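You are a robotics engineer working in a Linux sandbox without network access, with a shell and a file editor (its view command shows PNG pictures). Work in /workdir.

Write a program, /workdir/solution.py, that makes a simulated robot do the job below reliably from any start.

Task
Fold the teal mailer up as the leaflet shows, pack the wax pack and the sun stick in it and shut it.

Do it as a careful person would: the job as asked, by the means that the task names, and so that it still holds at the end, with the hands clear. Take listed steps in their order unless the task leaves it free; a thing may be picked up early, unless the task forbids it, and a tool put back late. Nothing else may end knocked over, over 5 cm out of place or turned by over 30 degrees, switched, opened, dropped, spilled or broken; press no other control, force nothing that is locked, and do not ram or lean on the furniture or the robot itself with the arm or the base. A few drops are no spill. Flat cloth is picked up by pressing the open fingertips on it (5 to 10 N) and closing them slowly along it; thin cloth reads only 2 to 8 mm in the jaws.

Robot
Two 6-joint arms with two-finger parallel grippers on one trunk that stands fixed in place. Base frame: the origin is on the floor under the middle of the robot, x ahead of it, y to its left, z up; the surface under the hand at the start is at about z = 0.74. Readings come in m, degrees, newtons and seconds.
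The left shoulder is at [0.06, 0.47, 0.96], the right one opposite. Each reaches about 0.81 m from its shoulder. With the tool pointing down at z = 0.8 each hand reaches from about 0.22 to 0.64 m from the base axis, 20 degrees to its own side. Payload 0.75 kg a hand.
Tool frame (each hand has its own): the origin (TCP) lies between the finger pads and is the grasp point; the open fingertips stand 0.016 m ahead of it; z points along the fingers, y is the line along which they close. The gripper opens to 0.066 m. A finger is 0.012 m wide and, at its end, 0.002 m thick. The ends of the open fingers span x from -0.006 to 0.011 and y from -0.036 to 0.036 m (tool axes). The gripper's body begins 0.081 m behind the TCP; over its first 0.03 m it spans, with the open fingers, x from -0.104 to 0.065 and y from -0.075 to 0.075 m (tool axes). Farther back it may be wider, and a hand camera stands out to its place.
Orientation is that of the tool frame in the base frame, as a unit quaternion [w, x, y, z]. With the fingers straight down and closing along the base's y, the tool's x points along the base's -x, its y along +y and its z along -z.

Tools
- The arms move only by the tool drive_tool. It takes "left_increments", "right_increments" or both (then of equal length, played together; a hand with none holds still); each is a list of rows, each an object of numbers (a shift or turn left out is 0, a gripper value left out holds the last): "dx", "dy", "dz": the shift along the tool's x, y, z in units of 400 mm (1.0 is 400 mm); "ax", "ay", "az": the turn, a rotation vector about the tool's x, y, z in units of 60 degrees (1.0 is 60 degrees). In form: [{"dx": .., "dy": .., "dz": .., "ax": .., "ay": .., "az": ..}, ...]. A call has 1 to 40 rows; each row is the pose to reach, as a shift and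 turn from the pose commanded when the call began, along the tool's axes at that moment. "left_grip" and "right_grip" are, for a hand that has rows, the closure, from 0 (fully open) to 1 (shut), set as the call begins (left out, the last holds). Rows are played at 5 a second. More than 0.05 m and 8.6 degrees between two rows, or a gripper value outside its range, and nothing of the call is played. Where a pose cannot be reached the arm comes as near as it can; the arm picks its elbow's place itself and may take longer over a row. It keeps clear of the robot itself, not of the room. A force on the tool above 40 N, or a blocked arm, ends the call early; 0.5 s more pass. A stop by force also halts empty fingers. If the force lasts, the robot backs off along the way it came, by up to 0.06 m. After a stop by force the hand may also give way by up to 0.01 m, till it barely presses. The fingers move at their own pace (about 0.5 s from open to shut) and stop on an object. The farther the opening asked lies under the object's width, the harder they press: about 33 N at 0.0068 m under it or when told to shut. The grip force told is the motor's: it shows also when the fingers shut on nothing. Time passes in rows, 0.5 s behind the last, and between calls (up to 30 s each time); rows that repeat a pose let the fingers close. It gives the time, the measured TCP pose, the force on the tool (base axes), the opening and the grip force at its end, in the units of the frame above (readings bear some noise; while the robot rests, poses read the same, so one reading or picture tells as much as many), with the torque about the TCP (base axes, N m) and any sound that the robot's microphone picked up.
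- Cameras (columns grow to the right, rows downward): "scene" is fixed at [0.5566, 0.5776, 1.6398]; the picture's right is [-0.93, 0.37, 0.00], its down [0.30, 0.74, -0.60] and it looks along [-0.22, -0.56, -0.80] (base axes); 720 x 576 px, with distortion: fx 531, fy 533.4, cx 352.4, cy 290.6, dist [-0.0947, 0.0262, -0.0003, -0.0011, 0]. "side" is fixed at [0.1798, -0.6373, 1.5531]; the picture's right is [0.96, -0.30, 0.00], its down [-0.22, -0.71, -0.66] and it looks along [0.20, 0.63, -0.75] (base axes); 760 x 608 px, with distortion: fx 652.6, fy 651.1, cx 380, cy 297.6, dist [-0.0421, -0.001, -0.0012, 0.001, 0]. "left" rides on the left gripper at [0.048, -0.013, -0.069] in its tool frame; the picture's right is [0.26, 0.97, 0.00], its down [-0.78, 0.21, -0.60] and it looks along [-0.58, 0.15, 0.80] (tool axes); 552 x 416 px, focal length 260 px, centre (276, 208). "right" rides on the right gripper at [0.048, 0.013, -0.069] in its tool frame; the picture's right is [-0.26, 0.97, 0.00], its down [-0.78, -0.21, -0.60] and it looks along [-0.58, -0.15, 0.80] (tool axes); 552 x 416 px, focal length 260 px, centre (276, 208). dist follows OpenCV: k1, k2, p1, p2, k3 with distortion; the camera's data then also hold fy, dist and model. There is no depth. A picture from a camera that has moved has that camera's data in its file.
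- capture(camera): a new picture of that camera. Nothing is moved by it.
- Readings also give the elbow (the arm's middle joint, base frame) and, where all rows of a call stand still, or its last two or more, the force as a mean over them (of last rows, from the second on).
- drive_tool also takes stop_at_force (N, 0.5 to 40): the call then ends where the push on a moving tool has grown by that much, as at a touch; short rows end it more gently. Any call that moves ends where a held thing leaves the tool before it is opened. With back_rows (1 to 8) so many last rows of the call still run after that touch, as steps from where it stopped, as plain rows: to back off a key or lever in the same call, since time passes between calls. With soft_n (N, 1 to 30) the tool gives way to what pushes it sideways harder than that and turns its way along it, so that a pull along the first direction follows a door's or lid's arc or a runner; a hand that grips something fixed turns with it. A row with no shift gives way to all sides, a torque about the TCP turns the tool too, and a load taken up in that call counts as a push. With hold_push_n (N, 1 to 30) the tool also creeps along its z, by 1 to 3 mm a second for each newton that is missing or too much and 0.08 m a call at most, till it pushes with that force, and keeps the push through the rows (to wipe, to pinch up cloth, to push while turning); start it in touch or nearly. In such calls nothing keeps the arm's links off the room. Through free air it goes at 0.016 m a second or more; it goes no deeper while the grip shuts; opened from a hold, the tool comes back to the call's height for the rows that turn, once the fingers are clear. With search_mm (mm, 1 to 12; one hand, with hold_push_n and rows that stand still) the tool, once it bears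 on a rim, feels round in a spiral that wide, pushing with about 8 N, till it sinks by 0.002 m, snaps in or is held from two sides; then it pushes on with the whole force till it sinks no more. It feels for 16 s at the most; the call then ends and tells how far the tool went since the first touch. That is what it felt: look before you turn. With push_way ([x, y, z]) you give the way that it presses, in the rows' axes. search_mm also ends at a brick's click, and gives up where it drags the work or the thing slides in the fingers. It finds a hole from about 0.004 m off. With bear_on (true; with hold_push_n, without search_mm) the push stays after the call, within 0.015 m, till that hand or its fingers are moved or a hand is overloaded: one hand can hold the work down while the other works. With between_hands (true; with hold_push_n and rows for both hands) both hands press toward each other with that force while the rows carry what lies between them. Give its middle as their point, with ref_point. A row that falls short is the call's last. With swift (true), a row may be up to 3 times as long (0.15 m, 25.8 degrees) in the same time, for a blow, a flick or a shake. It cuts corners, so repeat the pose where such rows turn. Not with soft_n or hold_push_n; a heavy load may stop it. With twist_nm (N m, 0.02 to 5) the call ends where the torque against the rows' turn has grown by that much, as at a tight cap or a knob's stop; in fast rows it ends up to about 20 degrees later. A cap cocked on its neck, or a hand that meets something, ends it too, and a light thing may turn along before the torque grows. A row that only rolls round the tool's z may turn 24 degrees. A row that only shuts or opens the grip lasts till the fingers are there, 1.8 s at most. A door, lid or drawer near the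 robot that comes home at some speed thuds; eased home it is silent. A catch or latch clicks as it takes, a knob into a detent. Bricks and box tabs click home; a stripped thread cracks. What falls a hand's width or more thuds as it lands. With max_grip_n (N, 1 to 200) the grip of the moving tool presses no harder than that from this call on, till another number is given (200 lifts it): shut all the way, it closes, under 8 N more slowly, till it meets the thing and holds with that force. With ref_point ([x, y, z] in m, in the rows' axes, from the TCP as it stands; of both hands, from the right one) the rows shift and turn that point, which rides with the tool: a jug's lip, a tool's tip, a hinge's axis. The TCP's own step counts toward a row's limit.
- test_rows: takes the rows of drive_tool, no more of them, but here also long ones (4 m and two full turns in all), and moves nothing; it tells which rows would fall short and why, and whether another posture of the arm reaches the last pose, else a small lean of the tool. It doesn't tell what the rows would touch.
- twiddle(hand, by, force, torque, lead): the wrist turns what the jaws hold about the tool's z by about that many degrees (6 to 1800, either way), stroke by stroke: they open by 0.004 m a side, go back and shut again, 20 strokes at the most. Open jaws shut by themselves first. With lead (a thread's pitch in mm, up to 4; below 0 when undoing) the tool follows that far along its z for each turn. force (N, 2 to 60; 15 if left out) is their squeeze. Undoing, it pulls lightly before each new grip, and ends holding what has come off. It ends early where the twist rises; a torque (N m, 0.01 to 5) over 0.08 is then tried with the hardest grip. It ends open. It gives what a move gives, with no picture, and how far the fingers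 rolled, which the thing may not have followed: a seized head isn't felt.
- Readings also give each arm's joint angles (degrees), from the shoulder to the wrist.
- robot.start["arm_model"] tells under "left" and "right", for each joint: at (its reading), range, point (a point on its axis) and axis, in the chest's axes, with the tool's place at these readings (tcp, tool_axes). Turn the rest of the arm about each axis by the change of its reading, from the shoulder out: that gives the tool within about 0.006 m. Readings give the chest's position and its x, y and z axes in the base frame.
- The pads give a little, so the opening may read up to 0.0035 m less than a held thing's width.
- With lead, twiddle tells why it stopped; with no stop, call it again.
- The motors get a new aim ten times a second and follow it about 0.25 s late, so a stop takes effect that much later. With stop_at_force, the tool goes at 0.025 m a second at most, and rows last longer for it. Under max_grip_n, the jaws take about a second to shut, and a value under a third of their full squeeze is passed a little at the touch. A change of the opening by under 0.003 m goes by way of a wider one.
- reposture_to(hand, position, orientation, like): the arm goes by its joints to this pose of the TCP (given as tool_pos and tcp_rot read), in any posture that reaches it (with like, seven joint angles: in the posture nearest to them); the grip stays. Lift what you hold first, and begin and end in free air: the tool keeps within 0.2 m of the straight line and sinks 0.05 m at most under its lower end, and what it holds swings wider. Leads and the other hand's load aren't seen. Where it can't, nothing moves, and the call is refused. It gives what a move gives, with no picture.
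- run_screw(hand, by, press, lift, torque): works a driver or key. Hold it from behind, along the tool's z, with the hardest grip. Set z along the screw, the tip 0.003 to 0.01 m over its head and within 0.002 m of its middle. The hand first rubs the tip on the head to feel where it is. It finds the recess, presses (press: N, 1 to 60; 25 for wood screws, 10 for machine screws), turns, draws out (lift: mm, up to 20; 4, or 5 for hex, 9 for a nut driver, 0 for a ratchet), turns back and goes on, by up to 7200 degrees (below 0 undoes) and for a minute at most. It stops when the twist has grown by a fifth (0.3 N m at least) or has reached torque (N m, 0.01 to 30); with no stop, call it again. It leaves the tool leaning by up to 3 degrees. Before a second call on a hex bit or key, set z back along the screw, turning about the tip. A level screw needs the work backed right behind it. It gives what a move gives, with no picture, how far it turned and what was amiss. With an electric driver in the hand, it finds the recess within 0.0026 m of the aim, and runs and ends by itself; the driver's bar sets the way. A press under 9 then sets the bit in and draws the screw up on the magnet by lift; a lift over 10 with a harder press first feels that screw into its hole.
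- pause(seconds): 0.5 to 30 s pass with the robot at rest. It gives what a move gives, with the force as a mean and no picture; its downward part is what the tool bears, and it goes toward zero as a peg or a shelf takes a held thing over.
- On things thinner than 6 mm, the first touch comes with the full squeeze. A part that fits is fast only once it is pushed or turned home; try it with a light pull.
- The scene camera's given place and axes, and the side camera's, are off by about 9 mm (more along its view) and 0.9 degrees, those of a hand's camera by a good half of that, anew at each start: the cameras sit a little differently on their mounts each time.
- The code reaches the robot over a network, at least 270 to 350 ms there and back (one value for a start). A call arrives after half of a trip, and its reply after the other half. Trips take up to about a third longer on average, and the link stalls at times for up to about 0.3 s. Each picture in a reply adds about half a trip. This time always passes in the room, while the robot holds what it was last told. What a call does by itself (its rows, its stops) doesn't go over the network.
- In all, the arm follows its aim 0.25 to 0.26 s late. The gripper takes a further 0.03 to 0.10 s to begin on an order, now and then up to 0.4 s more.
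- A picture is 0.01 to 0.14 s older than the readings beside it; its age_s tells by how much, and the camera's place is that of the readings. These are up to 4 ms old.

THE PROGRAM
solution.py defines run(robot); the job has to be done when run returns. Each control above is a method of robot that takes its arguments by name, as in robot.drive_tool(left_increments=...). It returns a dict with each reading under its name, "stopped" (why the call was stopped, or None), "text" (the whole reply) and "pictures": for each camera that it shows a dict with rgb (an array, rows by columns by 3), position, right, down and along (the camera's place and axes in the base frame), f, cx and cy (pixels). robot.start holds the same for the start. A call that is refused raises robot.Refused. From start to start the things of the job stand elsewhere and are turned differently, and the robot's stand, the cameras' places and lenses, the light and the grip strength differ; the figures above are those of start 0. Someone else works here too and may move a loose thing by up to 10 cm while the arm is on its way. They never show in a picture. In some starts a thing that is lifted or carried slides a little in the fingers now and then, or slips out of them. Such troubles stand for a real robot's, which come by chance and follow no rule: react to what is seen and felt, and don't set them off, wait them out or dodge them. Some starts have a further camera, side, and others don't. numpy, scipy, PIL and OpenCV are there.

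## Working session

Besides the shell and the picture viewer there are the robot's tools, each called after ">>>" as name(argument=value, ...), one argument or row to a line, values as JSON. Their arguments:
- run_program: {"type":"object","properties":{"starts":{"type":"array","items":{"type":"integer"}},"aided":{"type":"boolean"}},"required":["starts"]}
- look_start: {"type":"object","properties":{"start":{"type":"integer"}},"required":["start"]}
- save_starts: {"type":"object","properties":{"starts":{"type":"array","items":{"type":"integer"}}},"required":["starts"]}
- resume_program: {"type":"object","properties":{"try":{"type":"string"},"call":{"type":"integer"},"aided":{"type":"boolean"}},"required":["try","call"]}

Start 0 reads:
clock: 0.0
left_tool_pos: [0.3685, 0.2539, 1.0578]
left_tcp_rot: [-0.009, 0.002, 1.0, 0.006]
left_ft_force: [-0.2, -0.4, -0.5]
left_wrist_torque: [0.01, -0.04, 0.0]
left_grip_width: 0.0663
left_grasp_force: 0.1
left_joint angles: [35.0, 4.2, 0.0, 85.3, 0.0, 91.8, 34.8]
left_elbow: [0.1262, 0.4213, 1.2554]
right_tool_pos: [0.3363, -0.1059, 1.0036]
right_tcp_rot: [-0.007, -0.003, 1.0, -0.008]
right_ft_force: [-0.1, -0.3, 0.1]
right_wrist_torque: [0.03, 0.01, 0.01]
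right_grip_width: 0.066
right_grasp_force: 0.2
right_joint angles: [52.8, 20.7, 0.0, 72.4, 0.1, 88.2, 52.4]
right_elbow: [0.1602, -0.3399, 1.2225]
chest position: [0.0, -0.0, 0.9601]
chest axes: [[1.0, 0.0004, 0.0], [-0.0004, 1.0, 0.0], [0.0, 0.0, 1.0]]
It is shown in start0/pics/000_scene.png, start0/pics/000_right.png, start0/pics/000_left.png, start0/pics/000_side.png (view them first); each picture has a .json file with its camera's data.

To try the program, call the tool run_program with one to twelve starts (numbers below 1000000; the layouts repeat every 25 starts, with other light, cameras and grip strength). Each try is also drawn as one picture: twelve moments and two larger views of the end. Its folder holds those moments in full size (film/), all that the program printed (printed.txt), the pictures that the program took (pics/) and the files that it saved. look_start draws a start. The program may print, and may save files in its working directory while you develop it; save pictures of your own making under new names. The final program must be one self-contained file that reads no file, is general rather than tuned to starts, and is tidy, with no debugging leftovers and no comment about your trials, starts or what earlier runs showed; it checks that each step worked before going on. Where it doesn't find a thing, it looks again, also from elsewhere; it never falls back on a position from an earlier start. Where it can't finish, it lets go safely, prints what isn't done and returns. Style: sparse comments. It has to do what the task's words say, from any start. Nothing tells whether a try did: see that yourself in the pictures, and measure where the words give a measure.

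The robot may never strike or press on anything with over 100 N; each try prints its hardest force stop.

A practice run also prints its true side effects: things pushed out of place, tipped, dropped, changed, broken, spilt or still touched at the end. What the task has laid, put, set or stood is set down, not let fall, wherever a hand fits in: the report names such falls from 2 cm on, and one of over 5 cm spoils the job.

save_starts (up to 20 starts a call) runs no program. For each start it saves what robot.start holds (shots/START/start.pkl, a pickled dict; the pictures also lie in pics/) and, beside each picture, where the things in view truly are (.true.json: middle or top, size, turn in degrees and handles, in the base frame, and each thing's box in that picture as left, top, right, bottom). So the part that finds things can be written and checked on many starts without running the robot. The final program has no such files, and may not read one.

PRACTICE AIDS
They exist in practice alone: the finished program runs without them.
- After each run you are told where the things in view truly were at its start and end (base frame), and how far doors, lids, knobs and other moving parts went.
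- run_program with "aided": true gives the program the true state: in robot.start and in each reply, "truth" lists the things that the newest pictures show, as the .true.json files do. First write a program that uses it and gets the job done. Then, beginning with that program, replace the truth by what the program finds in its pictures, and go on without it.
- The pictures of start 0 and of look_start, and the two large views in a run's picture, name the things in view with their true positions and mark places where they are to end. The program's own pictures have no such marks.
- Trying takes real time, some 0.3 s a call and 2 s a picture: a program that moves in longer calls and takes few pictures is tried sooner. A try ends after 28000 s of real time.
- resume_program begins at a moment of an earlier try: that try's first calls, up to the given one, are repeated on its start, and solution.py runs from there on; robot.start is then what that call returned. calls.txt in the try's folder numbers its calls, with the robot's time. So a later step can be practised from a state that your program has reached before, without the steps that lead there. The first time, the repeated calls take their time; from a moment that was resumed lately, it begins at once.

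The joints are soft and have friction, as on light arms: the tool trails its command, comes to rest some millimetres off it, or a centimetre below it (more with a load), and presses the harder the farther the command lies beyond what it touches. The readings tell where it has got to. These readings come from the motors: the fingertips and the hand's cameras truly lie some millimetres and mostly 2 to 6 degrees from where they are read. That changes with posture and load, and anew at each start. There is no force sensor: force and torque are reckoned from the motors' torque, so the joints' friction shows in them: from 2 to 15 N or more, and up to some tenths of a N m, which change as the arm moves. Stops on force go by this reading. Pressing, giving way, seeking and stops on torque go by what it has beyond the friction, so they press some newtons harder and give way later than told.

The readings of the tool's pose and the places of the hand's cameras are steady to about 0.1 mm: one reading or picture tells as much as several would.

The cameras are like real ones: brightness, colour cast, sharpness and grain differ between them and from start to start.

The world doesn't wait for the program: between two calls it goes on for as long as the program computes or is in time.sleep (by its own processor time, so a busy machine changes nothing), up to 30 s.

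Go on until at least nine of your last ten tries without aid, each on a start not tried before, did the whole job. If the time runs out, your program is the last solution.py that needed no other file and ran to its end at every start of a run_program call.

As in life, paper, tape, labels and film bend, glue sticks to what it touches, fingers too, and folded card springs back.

```bash
cd /workdir; ls -laR . | head -50; nproc; free -g; python3 -c "import sys, numpy, scipy, cv2, PIL; print(sys.version, numpy.__version__, scipy.__version__, cv2.__version__)"; pip list 2>/dev/null
```

```text
.:
total 16
drwxr-xr-x  4 agent agent 4096 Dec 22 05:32 .
drwxr-xr-x 22 root  root  4096 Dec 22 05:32 ..
drwxr-xr-x  2 agent agent 4096 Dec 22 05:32 pics
drwxr-xr-x  3 agent agent 4096 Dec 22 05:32 start0

./pics:
total 8
drwxr-xr-x 2 agent agent 4096 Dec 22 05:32 .
drwxr-xr-x 4 agent agent 4096 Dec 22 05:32 ..

./start0:
total 12
drwxr-xr-x 3 agent agent 4096 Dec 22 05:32 .
drwxr-xr-x 4 agent agent 4096 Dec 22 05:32 ..
drwxr-xr-x 2 agent agent 4096 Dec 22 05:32 pics

./start0/pics:
total 1700
drwxr-xr-x 2 agent agent   4096 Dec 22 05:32 .
drwxr-xr-x 3 agent agent   4096 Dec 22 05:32 ..
-rw-r--r-- 1 agent agent    198 Jan  1  1970 000_left.json
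-rw-r--r-- 1 agent agent 291648 Jan  1  1970 000_left.png
-rw-r--r-- 1 agent agent    198 Jan  1  1970 000_right.json
-rw-r--r-- 1 agent agent 291212 Jan  1  1970 000_right.png
-rw-r--r-- 1 agent agent    277 Jan  1  1970 000_scene.json
-rw-r--r-- 1 agent agent 546196 Jan  1  1970 000_scene.png
-rw-r--r-- 1 agent agent    277 Jan  1  1970 000_side.json
-rw-r--r-- 1 agent agent 574819 Jan  1  1970 000_side.png
2
               total        used        free      shared  buff/cache   available
Mem:               3           0           3           0           0           3
Swap:              0           0           0
3.13.15 (main, Aug  5 2026, 12:25:43) [GCC 15.3.0] 2.3.5 1.16.1 4.12.0
```

View /workdir/start0/pics/000_scene.png

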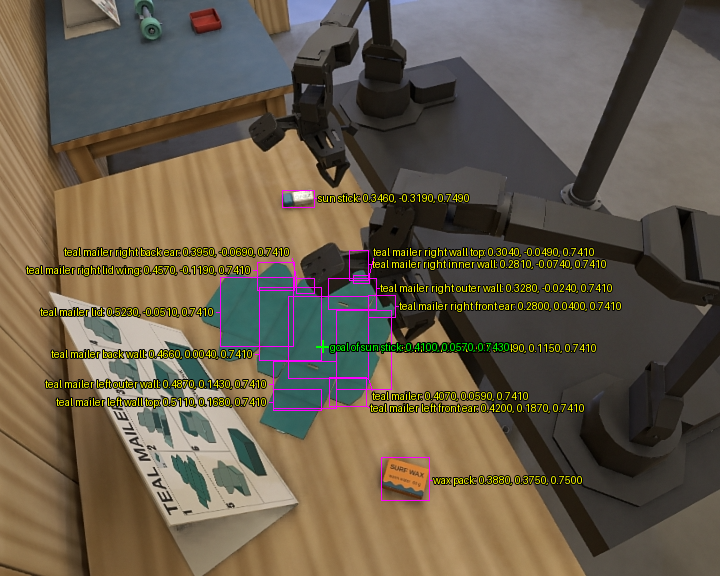

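View /workdir/start0/pics/000_side.png

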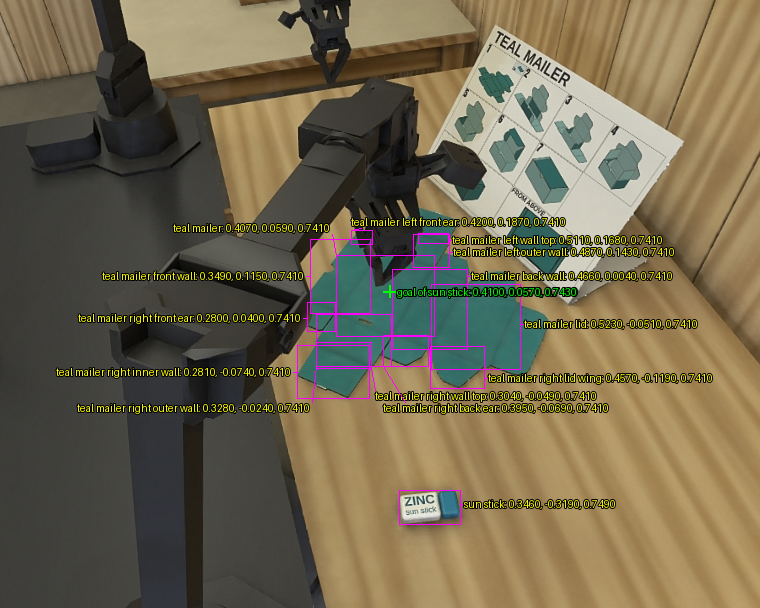

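View /workdir/start0/pics/000_left.png

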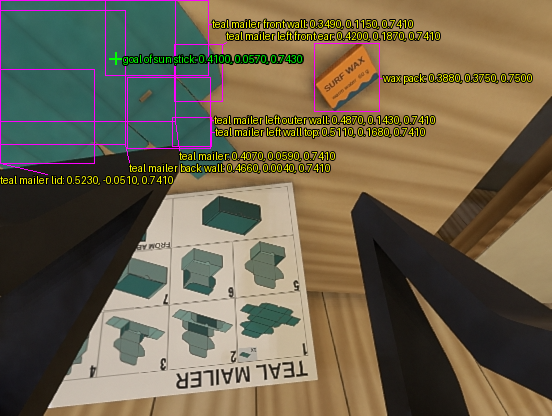

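View /workdir/start0/pics/000_right.png

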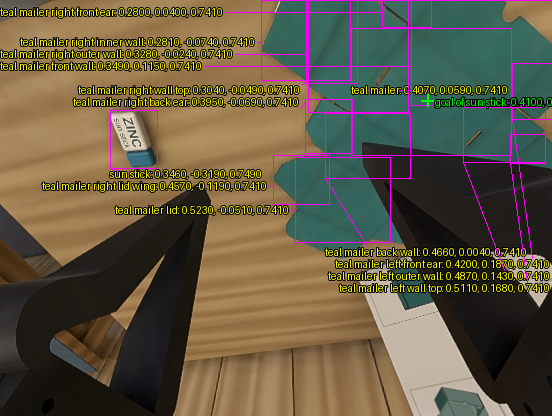

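>>> save_starts(
  starts=[0,1,2,3,4,5,6,7,8,9,10,11],
)

```text
shots/0: start.pkl, pics/000_scene.true.json, pics/000_right.true.json, pics/000_left.true.json, pics/000_side.true.json
shots/1: start.pkl, pics/000_scene.true.json, pics/000_right.true.json, pics/000_left.true.json, pics/000_side.true.json
shots/2: start.pkl, pics/000_scene.true.json, pics/000_right.true.json, pics/000_left.true.json, pics/000_side.true.json
shots/3: start.pkl, pics/000_scene.true.json, pics/000_right.true.json, pics/000_left.true.json, pics/000_side.true.json
shots/4: start.pkl, pics/000_scene.true.json, pics/000_right.true.json, pics/000_left.true.json, pics/000_side.true.json
shots/5: start.pkl, pics/000_scene.true.json, pics/000_right.true.json, pics/000_left.true.json, pics/000_side.true.json
shots/6: start.pkl, pics/000_scene.true.json, pics/000_right.true.json, pics/000_left.true.json, pics/000_side.true.json
shots/7: start.pkl, pics/000_scene.true.json, pics/000_right.true.json, pics/000_left.true.json, pics/000_side.true.json
shots/8: start.pkl, pics/000_scene.true.json, pics/000_right.true.json, pics/000_left.true.json, pics/000_side.true.json
shots/9: start.pkl, pics/000_scene.true.json, pics/000_right.true.json, pics/000_left.true.json, pics/000_side.true.json
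shots/10: start.pkl, pics/000_scene.true.json, pics/000_right.true.json, pics/000_left.true.json, pics/000_side.true.json
shots/11: start.pkl, pics/000_scene.true.json, pics/000_right.true.json, pics/000_left.true.json, pics/000_side.true.json
```

```bash
cd /workdir; cat start0/pics/*.json; ls -R shots | head -40
```

```text
{"position": [0.3221, 0.2402, 1.1279], "right": [-0.2528, 0.9674, 0.0157], "down": [0.7878, 0.1964, 0.5838], "along": [0.5617, 0.1599, -0.8118], "f": 259.5, "cx": 276.0, "cy": 208.0, "age_s": 0.039}{"position": [0.2889, -0.0921, 1.0732], "right": [0.2492, 0.9683, -0.0204], "down": [0.786, -0.19, 0.5884], "along": [0.5658, -0.1627, -0.8083], "f": 259.5, "cx": 276.0, "cy": 208.0, "age_s": 0.048}{"position": [0.5566, 0.5776, 1.6398], "right": [-0.9276, 0.3735, 0.0], "down": [0.2988, 0.7423, -0.5998], "along": [-0.224, -0.5564, -0.8002], "f": 531.0, "cx": 352.4, "cy": 290.6, "fy": 533.4, "dist": [-0.0947, 0.0262, -0.0003, -0.0011, 0], "model": "radial", "age_s": 0.071}{"position": [0.1798, -0.6373, 1.5531], "right": [0.9553, -0.2956, 0.0], "down": [-0.2212, -0.7149, -0.6634], "along": [0.1961, 0.6337, -0.7483], "f": 652.6, "cx": 380.0, "cy": 297.6, "fy": 651.1, "dist": [-0.0421, -0.001, -0.0012, 0.001, 0], "model": "radial", "age_s": 0.076}shots:
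0
1
10
11
2
3
4
5
6
7
8
9

shots/0:
pics
start.pkl

shots/0/pics:
000_left.json
000_left.png
000_left.true.json
000_right.json
000_right.png
000_right.true.json
000_scene.json
000_scene.png
000_scene.true.json
000_side.json
000_side.png
000_side.true.json

shots/1:
pics
start.pkl

shots/1/pics:
000_left.json
000_left.png
000_left.true.json
```

```bash
cd /workdir; cat shots/0/pics/000_scene.true.json; echo; python3 -c "
import pickle
d=pickle.load(open('shots/0/start.pkl','rb'))
for k,v in d.items():
    if k=='pictures':
        for c,p in v.items(): print(c,{a:(b if a!='rgb' else b.shape) for a,b in p.items()})
    else: print(k,':',v)
"
```

```text
{"time_s": 0.0, "things": [{"name": "teal mailer", "centre": [0.407, 0.059, 0.741], "size": [0.166, 0.098, 0.003], "yaw": -134.0, "tilt": 0, "foot_top_z": [0.74, 0.743], "box": [288, 296, 368, 378]}, {"name": "wax pack", "centre": [0.388, 0.375, 0.75], "size": [0.07, 0.048, 0.02], "yaw": 141.0, "tilt": 0, "foot_top_z": [0.74, 0.76], "box": [381, 457, 429, 500]}, {"name": "teal mailer inside", "top": [0.41, 0.057, 0.743], "size": [0.122, 0.071], "yaw": -134.0}, {"name": "sun stick", "centre": [0.346, -0.319, 0.749], "size": [0.074, 0.034, 0.018], "yaw": -11.0, "tilt": 0, "foot_top_z": [0.74, 0.758], "box": [282, 190, 314, 207]}, {"name": "teal mailer right inner wall", "centre": [0.281, -0.074, 0.741], "handles": [[0.264, -0.091, 0.741]], "moves": "turns", "axis": [-0.72, 0.69, 0.0], "pivot": [0.302, -0.052, 0.741], "now": -0.0, "shut_open": [90.0, 0.0], "box": [349, 250, 368, 280]}, {"name": "teal mailer right wall top", "centre": [0.304, -0.049, 0.741], "moves": "turns", "axis": [-0.72, 0.69, 0.0], "pivot": [0.306, -0.047, 0.741], "now": -0.0, "shut_open": [90.0, 0.0], "box": [353, 275, 369, 283]}, {"name": "teal mailer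 right back ear", "centre": [0.395, -0.069, 0.741], "handles": [[0.381, -0.077, 0.741]], "moves": "turns", "axis": [-0.72, 0.69, 0.0], "pivot": [0.411, -0.055, 0.741], "now": 0.0, "shut_open": [90.0, 0.0], "box": [296, 278, 314, 293]}, {"name": "teal mailer right outer wall", "centre": [0.328, -0.024, 0.741], "moves": "turns", "axis": [-0.72, 0.69, 0.0], "pivot": [0.35, -0.001, 0.741], "now": -0.0, "shut_open": [90.0, 0.0], "box": [328, 278, 376, 309]}, {"name": "teal mailer right lid wing", "centre": [0.457, -0.119, 0.741], "handles": [[0.448, -0.142, 0.741]], "moves": "turns", "axis": [-0.72, 0.69, 0.0], "pivot": [0.472, -0.102, 0.741], "now": 0.0, "shut_open": [90.0, 0.0], "box": [257, 262, 294, 290]}, {"name": "teal mailer right front ear", "centre": [0.28, 0.04, 0.741], "handles": [[0.272, 0.027, 0.741]], "moves": "turns", "axis": [-0.72, 0.69, 0.0], "pivot": [0.293, 0.058, 0.741], "now": -0.0, "shut_open": [90.0, 0.0], "box": [368, 295, 395, 317]}, {"name": "teal mailer back wall", "centre": [0.466, 0.004, 0.741], "moves": "turns", "axis": [-0.69, -0.72, 0.0], "pivot": [0.443, 0.026, 0.741], "now": -0.0, "shut_open": [90.0, 0.0], "box": [259, 287, 321, 360]}, {"name": "teal mailer left front ear", "centre": [0.42, 0.187, 0.741], "handles": [[0.433, 0.196, 0.741]], "moves": "turns", "axis": [0.72, -0.69, 0.0], "pivot": [0.404, 0.173, 0.741], "now": -0.0, "shut_open": [90.0, 0.0], "box": [329, 377, 366, 406]}, {"name": "teal mailer lid", "centre": [0.523, -0.051, 0.741], "moves": "turns", "axis": [-0.69, -0.72, 0.0], "pivot": [0.488, -0.018, 0.741], "now": -0.0, "shut_open": [90.0, 0.0], "box": [220, 277, 293, 346]}, {"name": "teal mailer front wall", "centre": [0.349, 0.115, 0.741], "moves": "turns", "axis": [0.69, 0.72, 0.0], "pivot": [0.372, 0.093, 0.741], "now":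 0.0, "shut_open": [90.0, 0.0], "box": [336, 310, 391, 389]}, {"name": "teal mailer left outer wall", "centre": [0.487, 0.143, 0.741], "moves": "turns", "axis": [0.72, -0.69, 0.0], "pivot": [0.465, 0.12, 0.741], "now": -0.0, "shut_open": [90.0, 0.0], "box": [273, 361, 336, 408]}, {"name": "teal mailer left wall top", "centre": [0.511, 0.168, 0.741], "moves": "turns", "axis": [0.72, -0.69, 0.0], "pivot": [0.508, 0.165, 0.741], "now": -0.0, "shut_open": [90.0, 0.0], "box": [273, 389, 321, 410]}]}
stopped : None
text : clock: 0.0
left_tool_pos: [0.3685, 0.2539, 1.0578]
left_tcp_rot: [-0.009, 0.002, 1.0, 0.006]
left_ft_force: [-0.2, -0.4, -0.5]
left_wrist_torque: [0.01, -0.04, 0.0]
left_grip_width: 0.0663
left_grasp_force: 0.1
left_joint angles: [35.0, 4.2, 0.0, 85.3, 0.0, 91.8, 34.8]
left_elbow: [0.1262, 0.4213, 1.2554]
right_tool_pos: [0.3363, -0.1059, 1.0036]
right_tcp_rot: [-0.007, -0.003, 1.0, -0.008]
right_ft_force: [-0.1, -0.3, 0.1]
right_wrist_torque: [0.03, 0.01, 0.01]
right_grip_width: 0.066
right_grasp_force: 0.2
right_joint angles: [52.8, 20.7, 0.0, 72.4, 0.1, 88.2, 52.4]
right_elbow: [0.1602, -0.3399, 1.2225]
chest position: [0.0, -0.0, 0.9601]
chest axes: [[1.0, 0.0004, 0.0], [-0.0004, 1.0, 0.0], [0.0, 0.0, 1.0]]
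clock : 0.0
left_tool_pos : [0.3685, 0.2539, 1.0578]
left_tcp_rot : [-0.009, 0.002, 1.0, 0.006]
left_ft_force : [-0.2, -0.4, -0.5]
left_wrist_torque : [0.01, -0.04, 0.0]
left_grip_width : 0.0663
left_grasp_force : 0.1
left_joint angles : [35.0, 4.2, 0.0, 85.3, 0.0, 91.8, 34.8]
left_elbow : [0.1262, 0.4213, 1.2554]
right_tool_pos : [0.3363, -0.1059, 1.0036]
right_tcp_rot : [-0.007, -0.003, 1.0, -0.008]
right_ft_force : [-0.1, -0.3, 0.1]
right_wrist_torque : [0.03, 0.01, 0.01]
right_grip_width : 0.066
right_grasp_force : 0.2
right_joint angles : [52.8, 20.7, 0.0, 72.4, 0.1, 88.2, 52.4]
right_elbow : [0.1602, -0.3399, 1.2225]
chest position : [0.0, -0.0, 0.9601]
chest axes : [[1.0, 0.0004, 0.0], [-0.0004, 1.0, 0.0], [0.0, 0.0, 1.0]]
scene {'position': array([0.5566, 0.5776, 1.6398]), 'right': array([-0.9276,  0.3735,  0.    ]), 'down': array([ 0.2988,  0.7423, -0.5998]), 'along': array([-0.224 , -0.5564, -0.8002]), 'f': 531.0, 'cx': 352.4, 'cy': 290.6, 'fy': 533.4, 'dist': array([-0.0947,  0.0262, -0.0003, -0.0011,  0.    ]), 'model': 'radial', 'age_s': 0.071, 'rgb': (576, 720, 3)}
right {'position': array([ 0.2889, -0.0921,  1.0732]), 'right': array([ 0.2492,  0.9683, -0.0204]), 'down': array([ 0.786 , -0.19  ,  0.5884]), 'along': array([ 0.5658, -0.1627, -0.8083]), 'f': 259.5, 'cx': 276.0, 'cy': 208.0, 'age_s': 0.048, 'rgb': (416, 552, 3)}
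left {'position': array([0.3221, 0.2402, 1.1279]), 'right': array([-0.2528,  0.9674,  0.0157]), 'down': array([0.7878, 0.1964, 0.5838]), 'along': array([ 0.5617,  0.1599, -0.8118]), 'f': 259.5, 'cx': 276.0, 'cy': 208.0, 'age_s': 0.039, 'rgb': (416, 552, 3)}
side {'position': array([ 0.1798, -0.6373,  1.5531]), 'right': array([ 0.9553, -0.2956,  0.    ]), 'down': array([-0.2212, -0.7149, -0.6634]), 'along': array([ 0.1961,  0.6337, -0.7483]), 'f': 652.6, 'cx': 380.0, 'cy': 297.6, 'fy': 651.1, 'dist': array([-0.0421, -0.001 , -0.0012,  0.001 ,  0.    ]), 'model': 'radial', 'age_s': 0.076, 'rgb': (608, 760, 3)}
arm_model : {'left': {'at': [35.04, 4.16, 0.0, 85.34, 0.04, 91.75, 34.79], 'range': [[-175.0, 175.0], [-104.0, 70.0], [0.0, 0.0], [2.0, 178.0], [-175.0, 175.0], [-105.0, 126.0], [-175.0, 175.0]], 'point': [[0.06, 0.47, -0.048], [0.06, 0.47, 0.0], [0.06, 0.47, 0.0], [0.1264, 0.4234, 0.2949], [0.2902, 0.3086, 0.2966], [0.3721, 0.2512, 0.2975], [0.3701, 0.2524, 0.1928]], 'axis': [[0.0, 0.0, -1.0], [0.5742, 0.8187, 0.0], [0.0, 0.0, 0.0], [0.5742, 0.8187, 0.0], [-0.8187, 0.5742, -0.0088], [0.5742, 0.8187, -0.0007], [0.0183, -0.012, 0.9998]], 'slides': [False, False, False, False, False, False, False], 'tcp': [0.3685, 0.2535, 0.0978], 'tool_axes': [[-0.9998, 0.0036, 0.0175], [0.0038, 0.9999, 0.0119], [-0.0175, 0.012, -0.9998]]}, 'right': {'at': [52.79, 20.67, 0.0, 72.41, 0.07, 88.16, 52.39], 'range': [[-175.0, 175.0], [-104.0, 70.0], [0.0, 0.0], [2.0, 178.0], [-175.0, 175.0], [-105.0, 126.0], [-175.0, 175.0]], 'point': [[0.06, -0.47, -0.0481], [0.06, -0.47, 0.0], [0.06, -0.47, 0.0], [0.1577, -0.3413, 0.2597], [0.2785, -0.1822, 0.2489], [0.3389, -0.1027, 0.2435], [0.3374, -0.1044, 0.1388]], 'axis': [[0.0, 0.0, 1.0], [-0.7964, 0.6048, 0.0], [0.0, 0.0, 0.0], [-0.7964, 0.6048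, 0.0], [0.6039, 0.7953, -0.0538], [-0.7964, 0.6048, 0.0012], [-0.014, -0.0165, -0.9998]], 'slides': [False, False, False, False, False, False, False], 'tcp': [0.3362, -0.106, 0.0438], 'tool_axes': [[-0.9999, -0.006, 0.0133], [-0.0062, 0.9998, -0.0164], [-0.0132, -0.0165, -0.9998]]}}
```

View /workdir/shots/0/pics/000_scene.png

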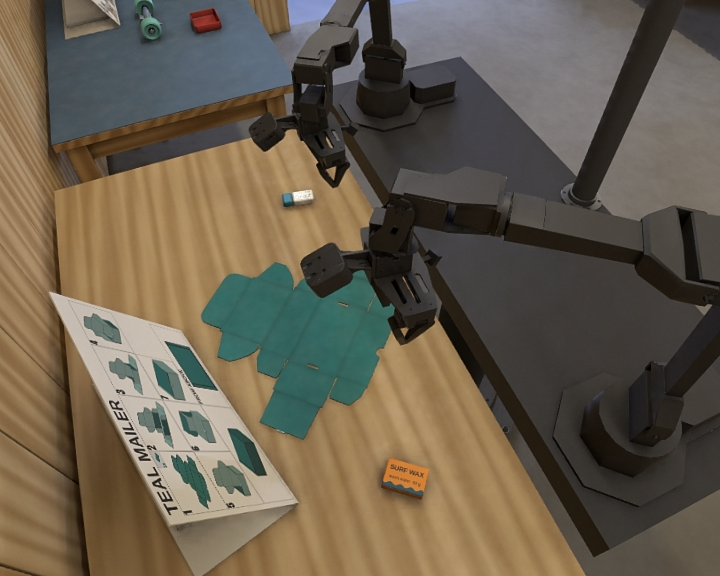

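```bash
cd /workdir; mkdir -p tmp; cat > montage.py <<'E'
import sys,cv2,numpy as np
def montage(files,out,cols=3,w=480,labels=None):
    ims=[]
    for i,f in enumerate(files):
        im=cv2.imread(f) if isinstance(f,str) else f
        h=int(w*0.78)
        s=min(w/im.shape[1],h/im.shape[0])
        im=cv2.resize(im,None,fx=s,fy=s,interpolation=cv2.INTER_AREA if s<1 else cv2.INTER_CUBIC)
        c=np.zeros((h,w,3),np.uint8); c[:im.shape[0],:im.shape[1]]=im[:h,:w]
        lab=labels[i] if labels else (f[-28:] if isinstance(f,str) else str(i))
        cv2.putText(c,lab,(3,14),0,0.45,(0,0,0),3);cv2.putText(c,lab,(3,14),0,0.45,(255,255,0),1)
        ims.append(c)
    while len(ims)%cols: ims.append(np.zeros_like(ims[0]))
    cv2.imwrite(out,np.vstack([np.hstack(ims[i:i+cols]) for i in range(0,len(ims),cols)]))
if __name__=='__main__':
    montage(sys.argv[4:],sys.argv[1],int(sys.argv[2]),int(sys.argv[3]))
E
python3 montage.py tmp/m.png 4 480 shots/{0..11}/pics/000_scene.png
python3 - <<'E'
import json,glob,pickle
for s in range(12):
    T={}
    for f in glob.glob(f'/workdir/shots/{s}/pics/*.true.json'):
        for t in json.load(open(f))['things']: T[t['name']]=t
    d=pickle.load(open(f'/workdir/shots/{s}/start.pkl','rb'))
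    print(s,list(d['pictures']),d['chest position'],d['left_tool_pos'],d['right_tool_pos'])
    for n,t in T.items():
        if 'moves' not in t: print('   ',n,t.get('centre',t.get('top')),t['size'],t['yaw'])
    print('   ',len(T))
E
```

```text
0 ['scene', 'right', 'left', 'side'] [0.0, -0.0, 0.9601] [0.3685, 0.2539, 1.0578] [0.3363, -0.1059, 1.0036]
    teal mailer [0.407, 0.059, 0.741] [0.166, 0.098, 0.003] -134.0
    wax pack [0.388, 0.375, 0.75] [0.07, 0.048, 0.02] 141.0
    teal mailer inside [0.41, 0.057, 0.743] [0.122, 0.071] -134.0
    sun stick [0.346, -0.319, 0.749] [0.074, 0.034, 0.018] -11.0
    16
1 ['scene', 'right', 'left', 'side'] [-0.0, -0.0, 0.9597] [0.2744, 0.0907, 1.0694] [0.3579, -0.215, 0.9841]
    teal mailer [0.37, -0.109, 0.741] [0.166, 0.098, 0.003] 17.0
    wax pack [0.444, 0.335, 0.75] [0.07, 0.048, 0.02] -148.0
    teal mailer inside [0.368, -0.105, 0.743] [0.122, 0.071] 17.0
    sun stick [0.438, -0.315, 0.749] [0.074, 0.034, 0.018] 163.0
    16
2 ['scene', 'right', 'left', 'side'] [-0.0002, -0.0, 0.96] [0.3277, 0.1334, 1.0518] [0.327, -0.1326, 1.0199]
    teal mailer [0.382, -0.053, 0.741] [0.166, 0.098, 0.003] -50.0
    wax pack [0.5, 0.311, 0.75] [0.07, 0.048, 0.02] 104.0
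    teal mailer inside [0.385, -0.051, 0.743] [0.122, 0.071] -50.0
    sun stick [0.438, -0.3, 0.749] [0.074, 0.034, 0.018] 175.0
    16
3 ['scene', 'right', 'left', 'side'] [-0.0, -0.0001, 0.9601] [0.2864, 0.0402, 1.0642] [0.4179, -0.275, 0.9891]
    teal mailer [0.505, -0.101, 0.741] [0.166, 0.098, 0.003] 95.0
    wax pack [0.518, 0.278, 0.75] [0.07, 0.048, 0.02] 167.0
    teal mailer inside [0.501, -0.102, 0.743] [0.122, 0.071] 95.0
    sun stick [0.471, -0.398, 0.749] [0.074, 0.034, 0.018] 143.0
    16
4 ['scene', 'right', 'left', 'side'] [0.0001, -0.0001, 0.9598] [0.3432, 0.0815, 0.9815] [0.3461, -0.2343, 1.0234]
    teal mailer [0.412, -0.113, 0.741] [0.166, 0.098, 0.003] 40.0
    wax pack [0.335, 0.235, 0.75] [0.07, 0.048, 0.02] -107.0
    teal mailer inside [0.409, -0.11, 0.743] [0.122, 0.071] 40.0
    sun stick [0.385, -0.329, 0.749] [0.074, 0.034, 0.018] 43.0
    16
5 ['scene', 'right', 'left', 'side'] [0.0, -0.0, 0.96] [0.3389, 0.101, 1.0162] [0.323, -0.1436, 1.0551]
    teal mailer [0.37, -0.068, 0.741] [0.166, 0.098, 0.003] -3.0
    wax pack [0.306, 0.371, 0.75] [0.07, 0.048, 0.02] 125.0
    teal mailer inside [0.37, -0.064, 0.743] [0.122, 0.071] -3.0
    sun stick [0.277, -0.331, 0.749] [0.074, 0.034, 0.018] 130.0
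    16
6 ['scene', 'right', 'left', 'side'] [0.0, -0.0001, 0.9601] [0.322, 0.147, 1.0313] [0.3377, -0.1008, 0.9791]
    teal mailer [0.37, 0.003, 0.741] [0.166, 0.098, 0.003] -113.0
    wax pack [0.418, 0.376, 0.75] [0.07, 0.048, 0.02] -17.0
    teal mailer inside [0.373, 0.001, 0.743] [0.122, 0.071] -113.0
    sun stick [0.482, -0.311, 0.749] [0.074, 0.034, 0.018] -20.0
    16
7 ['scene', 'right', 'left', 'side'] [0.0002, 0.0001, 0.9599] [0.2824, 0.0627, 1.0422] [0.4758, -0.3258, 0.98]
    teal mailer [0.373, -0.065, 0.741] [0.166, 0.098, 0.003] -49.0
    wax pack [0.264, 0.235, 0.75] [0.07, 0.048, 0.02] 61.0
    teal mailer inside [0.376, -0.063, 0.743] [0.122, 0.071] -49.0
    sun stick [0.417, -0.315, 0.749] [0.074, 0.034, 0.018] -53.0
    16
8 ['scene', 'right', 'left', 'side'] [0.0001, -0.0001, 0.96] [0.3501, 0.6863, 0.9924] [0.3529, -0.2242, 1.0525]
    teal mailer [0.435, -0.075, 0.741] [0.166, 0.098, 0.003] 27.0
    wax pack [0.614, 0.245, 0.75] [0.07, 0.048, 0.02] -149.0
    teal mailer inside [0.433, -0.072, 0.743] [0.122, 0.071] 27.0
    sun stick [0.434, -0.28, 0.749] [0.074, 0.034, 0.018] 159.0
    16
9 ['scene', 'right', 'left', 'side'] [-0.0002, 0.0001, 0.96] [0.4214, 0.22, 0.9676] [0.3315, -0.12, 0.9956]
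    teal mailer [0.384, 0.02, 0.741] [0.166, 0.098, 0.003] -50.0
    wax pack [0.471, 0.31, 0.75] [0.07, 0.048, 0.02] 126.0
    teal mailer inside [0.388, 0.023, 0.743] [0.122, 0.071] -50.0
    sun stick [0.416, -0.298, 0.749] [0.074, 0.034, 0.018] 167.0
    16
10 ['scene', 'right', 'left', 'side'] [0.0002, -0.0001, 0.9599] [0.3173, 0.1557, 1.0631] [0.3311, -0.1219, 1.052]
    teal mailer [0.383, 0.054, 0.741] [0.166, 0.098, 0.003] 161.0
    wax pack [0.406, 0.37, 0.75] [0.07, 0.048, 0.02] 40.0
    teal mailer inside [0.382, 0.05, 0.743] [0.122, 0.071] 161.0
    sun stick [0.439, -0.327, 0.749] [0.074, 0.034, 0.018] -51.0
    16
11 ['scene', 'right', 'left', 'side'] [0.0002, 0.0001, 0.96] [0.2761, 0.0878, 1.0563] [0.3135, -0.1635, 1.0404]
    teal mailer [0.347, -0.004, 0.741] [0.166, 0.098, 0.003] -131.0
    wax pack [0.392, 0.255, 0.75] [0.07, 0.048, 0.02] 17.0
    teal mailer inside [0.35, -0.007, 0.743] [0.122, 0.071] -131.0
    sun stick [0.348, -0.324, 0.749] [0.074, 0.034, 0.018] -96.0
    16
```

View /workdir/tmp/m.png

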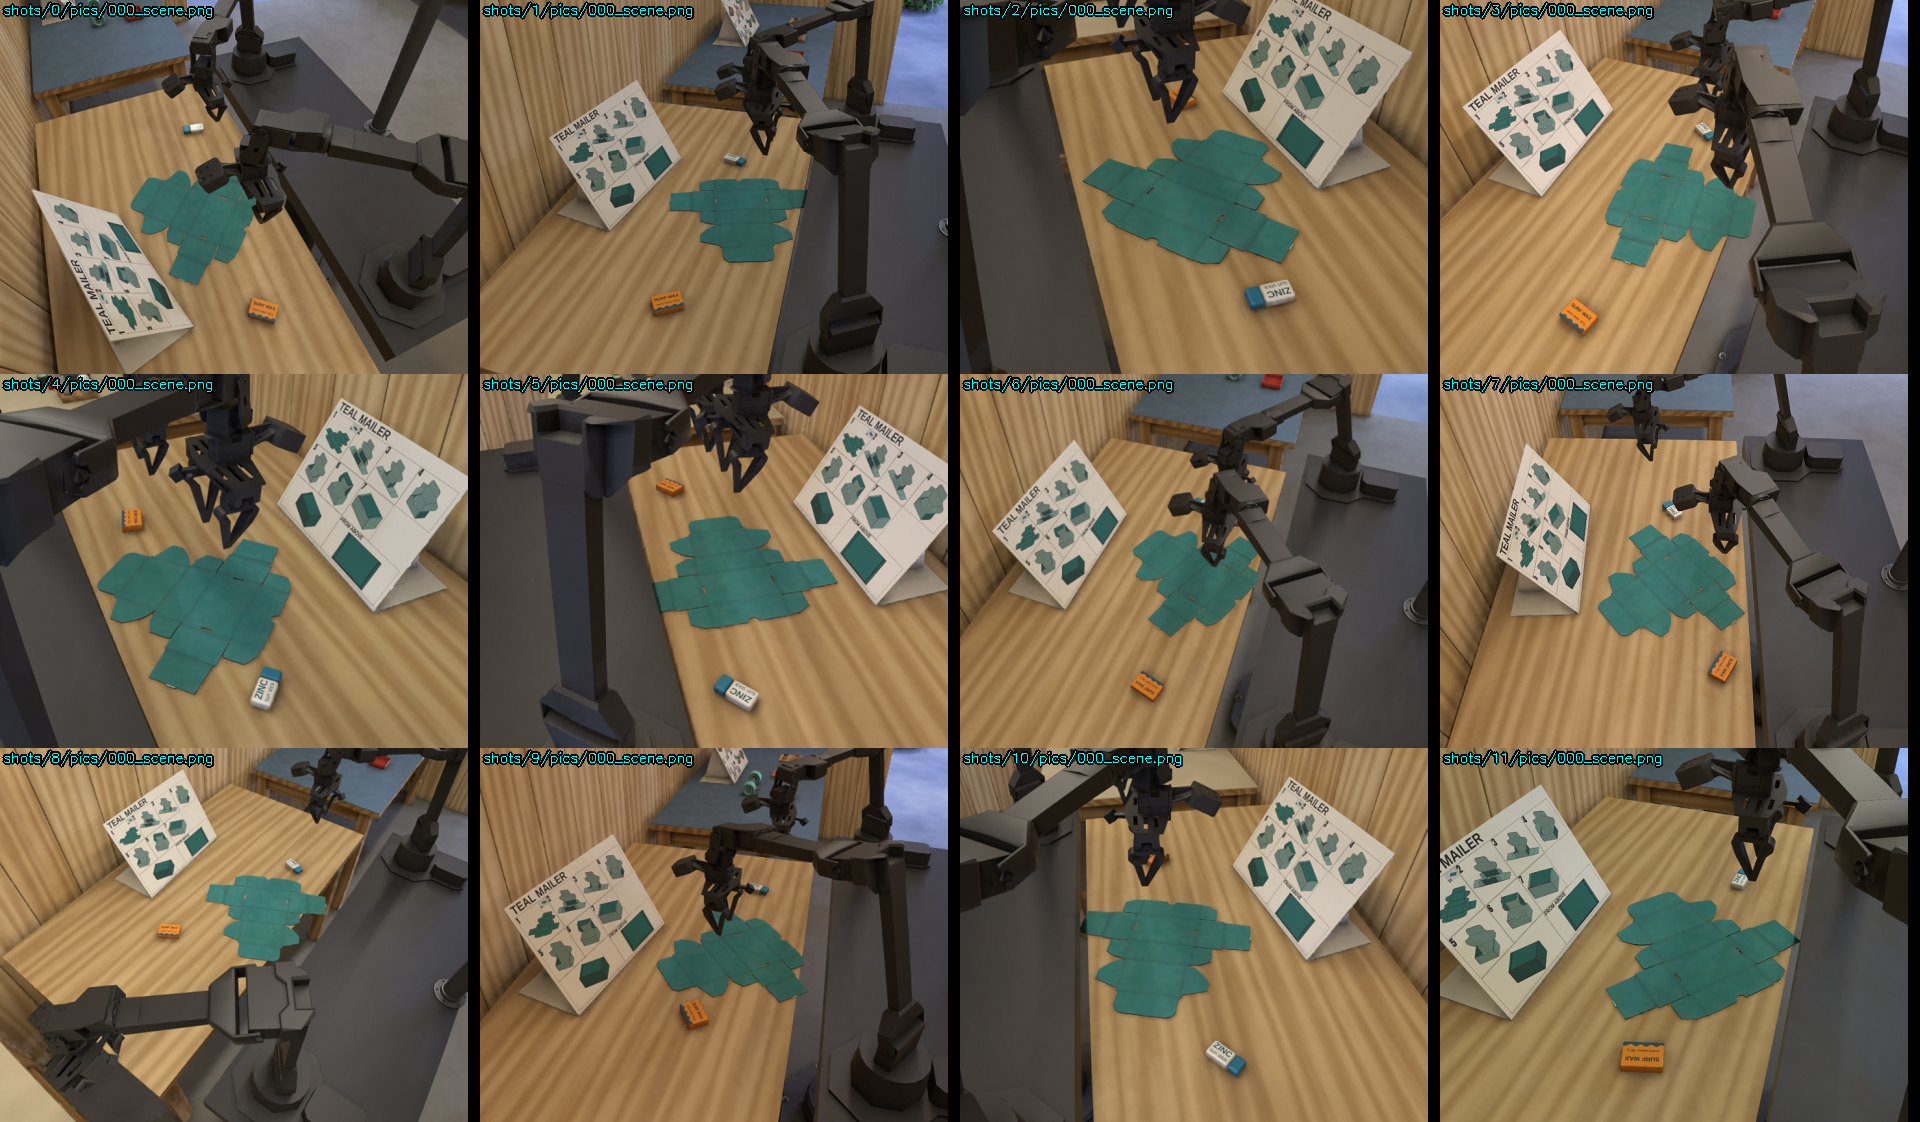

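```bash
cd /workdir; python3 - <<'E'
import cv2
im=cv2.imread('shots/4/pics/000_scene.png'); print(im.shape)
im=cv2.imread('shots/2/pics/000_scene.png'); print(im.shape)
E
python3 montage.py tmp/m.png 4 480 shots/{0..11}/pics/000_side.png;  python3 montage.py tmp/m2.png 4 480 shots/{0..11}/pics/000_left.png
```

```text
(576, 720, 3)
(576, 720, 3)
```

View /workdir/tmp/m2.png

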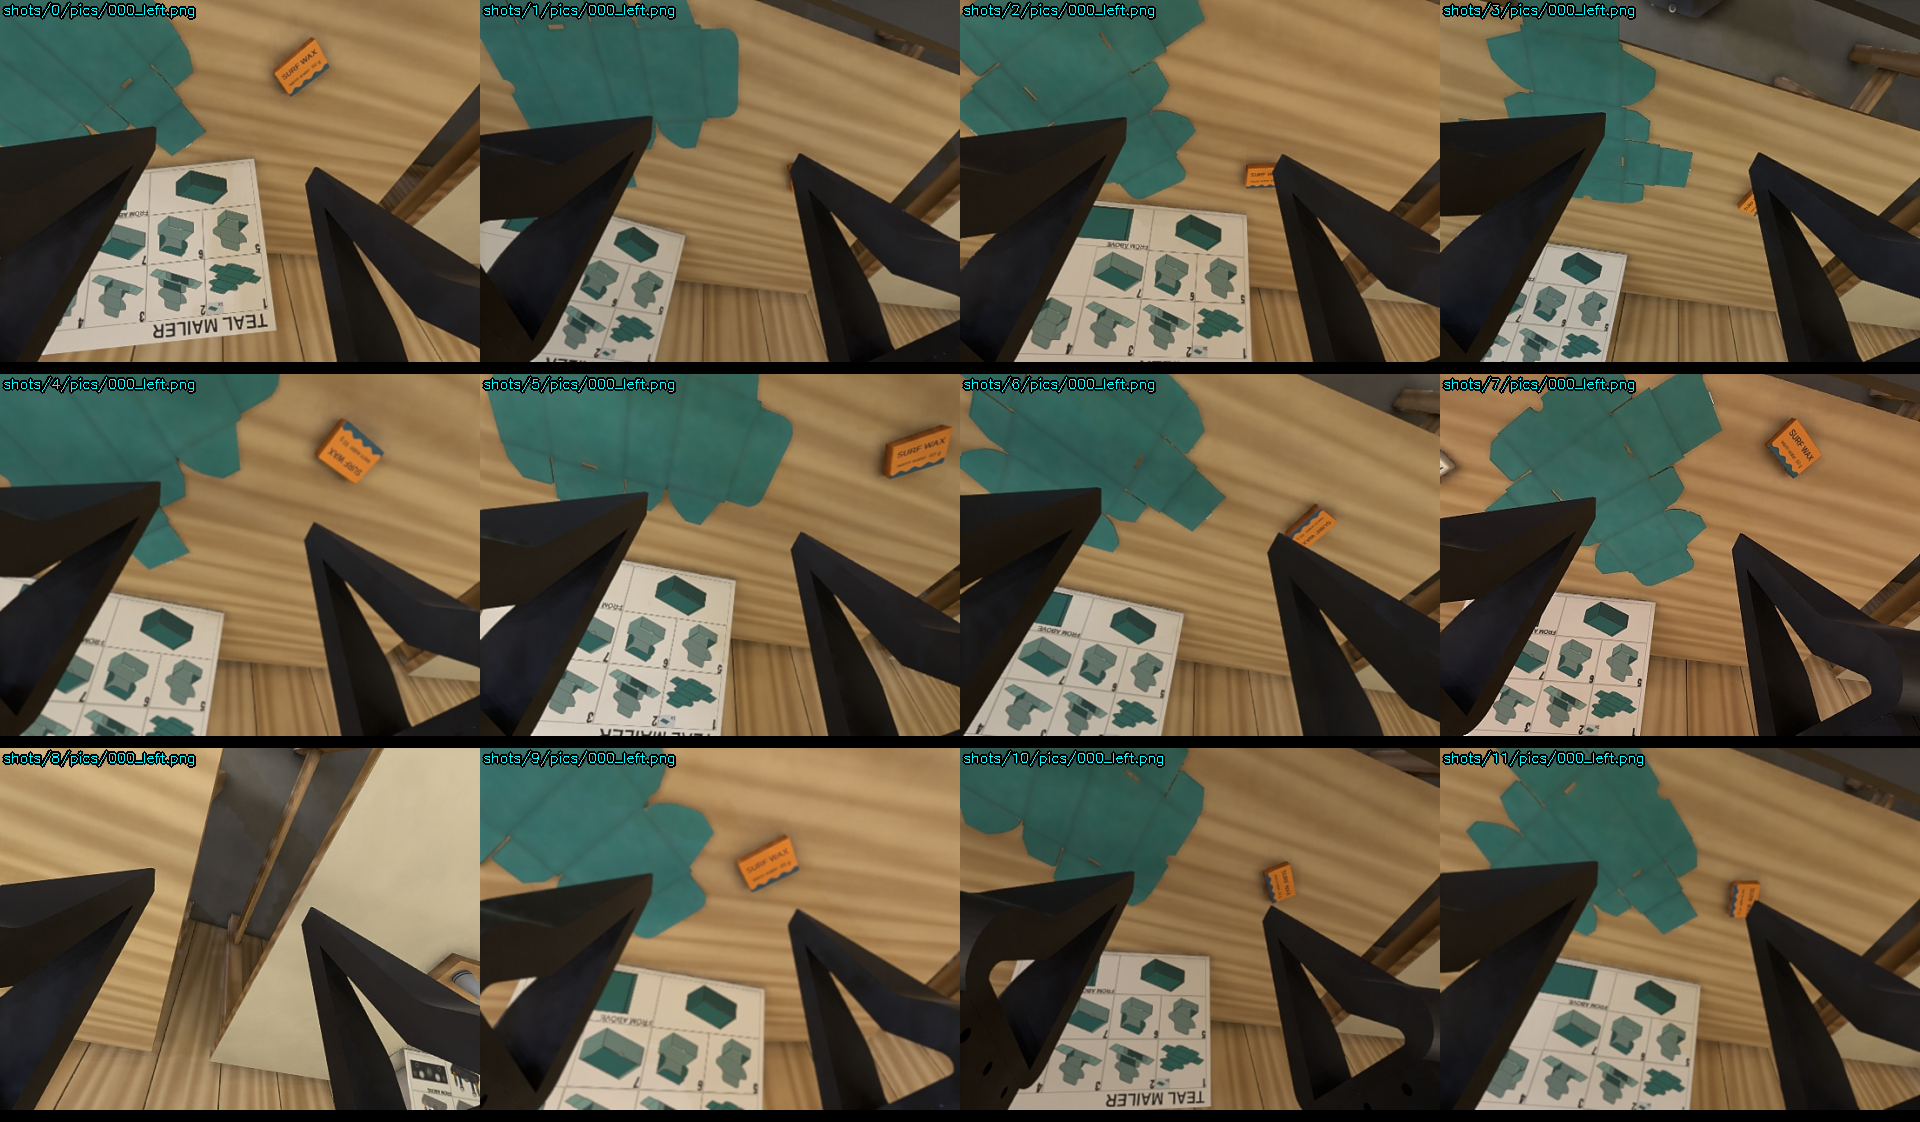

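>>> save_starts(
  starts=[12,13,14,15,16,17,18,19,20,21,22,23,24],
)

```text
shots/12: start.pkl, pics/000_scene.true.json, pics/000_right.true.json, pics/000_left.true.json, pics/000_side.true.json
shots/13: start.pkl, pics/000_scene.true.json, pics/000_right.true.json, pics/000_left.true.json, pics/000_side.true.json
shots/14: start.pkl, pics/000_scene.true.json, pics/000_right.true.json, pics/000_left.true.json, pics/000_side.true.json
shots/15: start.pkl, pics/000_scene.true.json, pics/000_right.true.json, pics/000_left.true.json, pics/000_side.true.json
shots/16: start.pkl, pics/000_scene.true.json, pics/000_right.true.json, pics/000_left.true.json, pics/000_side.true.json
shots/17: start.pkl, pics/000_scene.true.json, pics/000_right.true.json, pics/000_left.true.json, pics/000_side.true.json
shots/18: start.pkl, pics/000_scene.true.json, pics/000_right.true.json, pics/000_left.true.json, pics/000_side.true.json
shots/19: start.pkl, pics/000_scene.true.json, pics/000_right.true.json, pics/000_left.true.json, pics/000_side.true.json
shots/20: start.pkl, pics/000_scene.true.json, pics/000_right.true.json, pics/000_left.true.json, pics/000_side.true.json
shots/21: start.pkl, pics/000_scene.true.json, pics/000_right.true.json, pics/000_left.true.json, pics/000_side.true.json
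shots/22: start.pkl, pics/000_scene.true.json, pics/000_right.true.json, pics/000_left.true.json, pics/000_side.true.json
shots/23: start.pkl, pics/000_scene.true.json, pics/000_right.true.json, pics/000_left.true.json, pics/000_side.true.json
shots/24: start.pkl, pics/000_scene.true.json, pics/000_right.true.json, pics/000_left.true.json, pics/000_side.true.json
```

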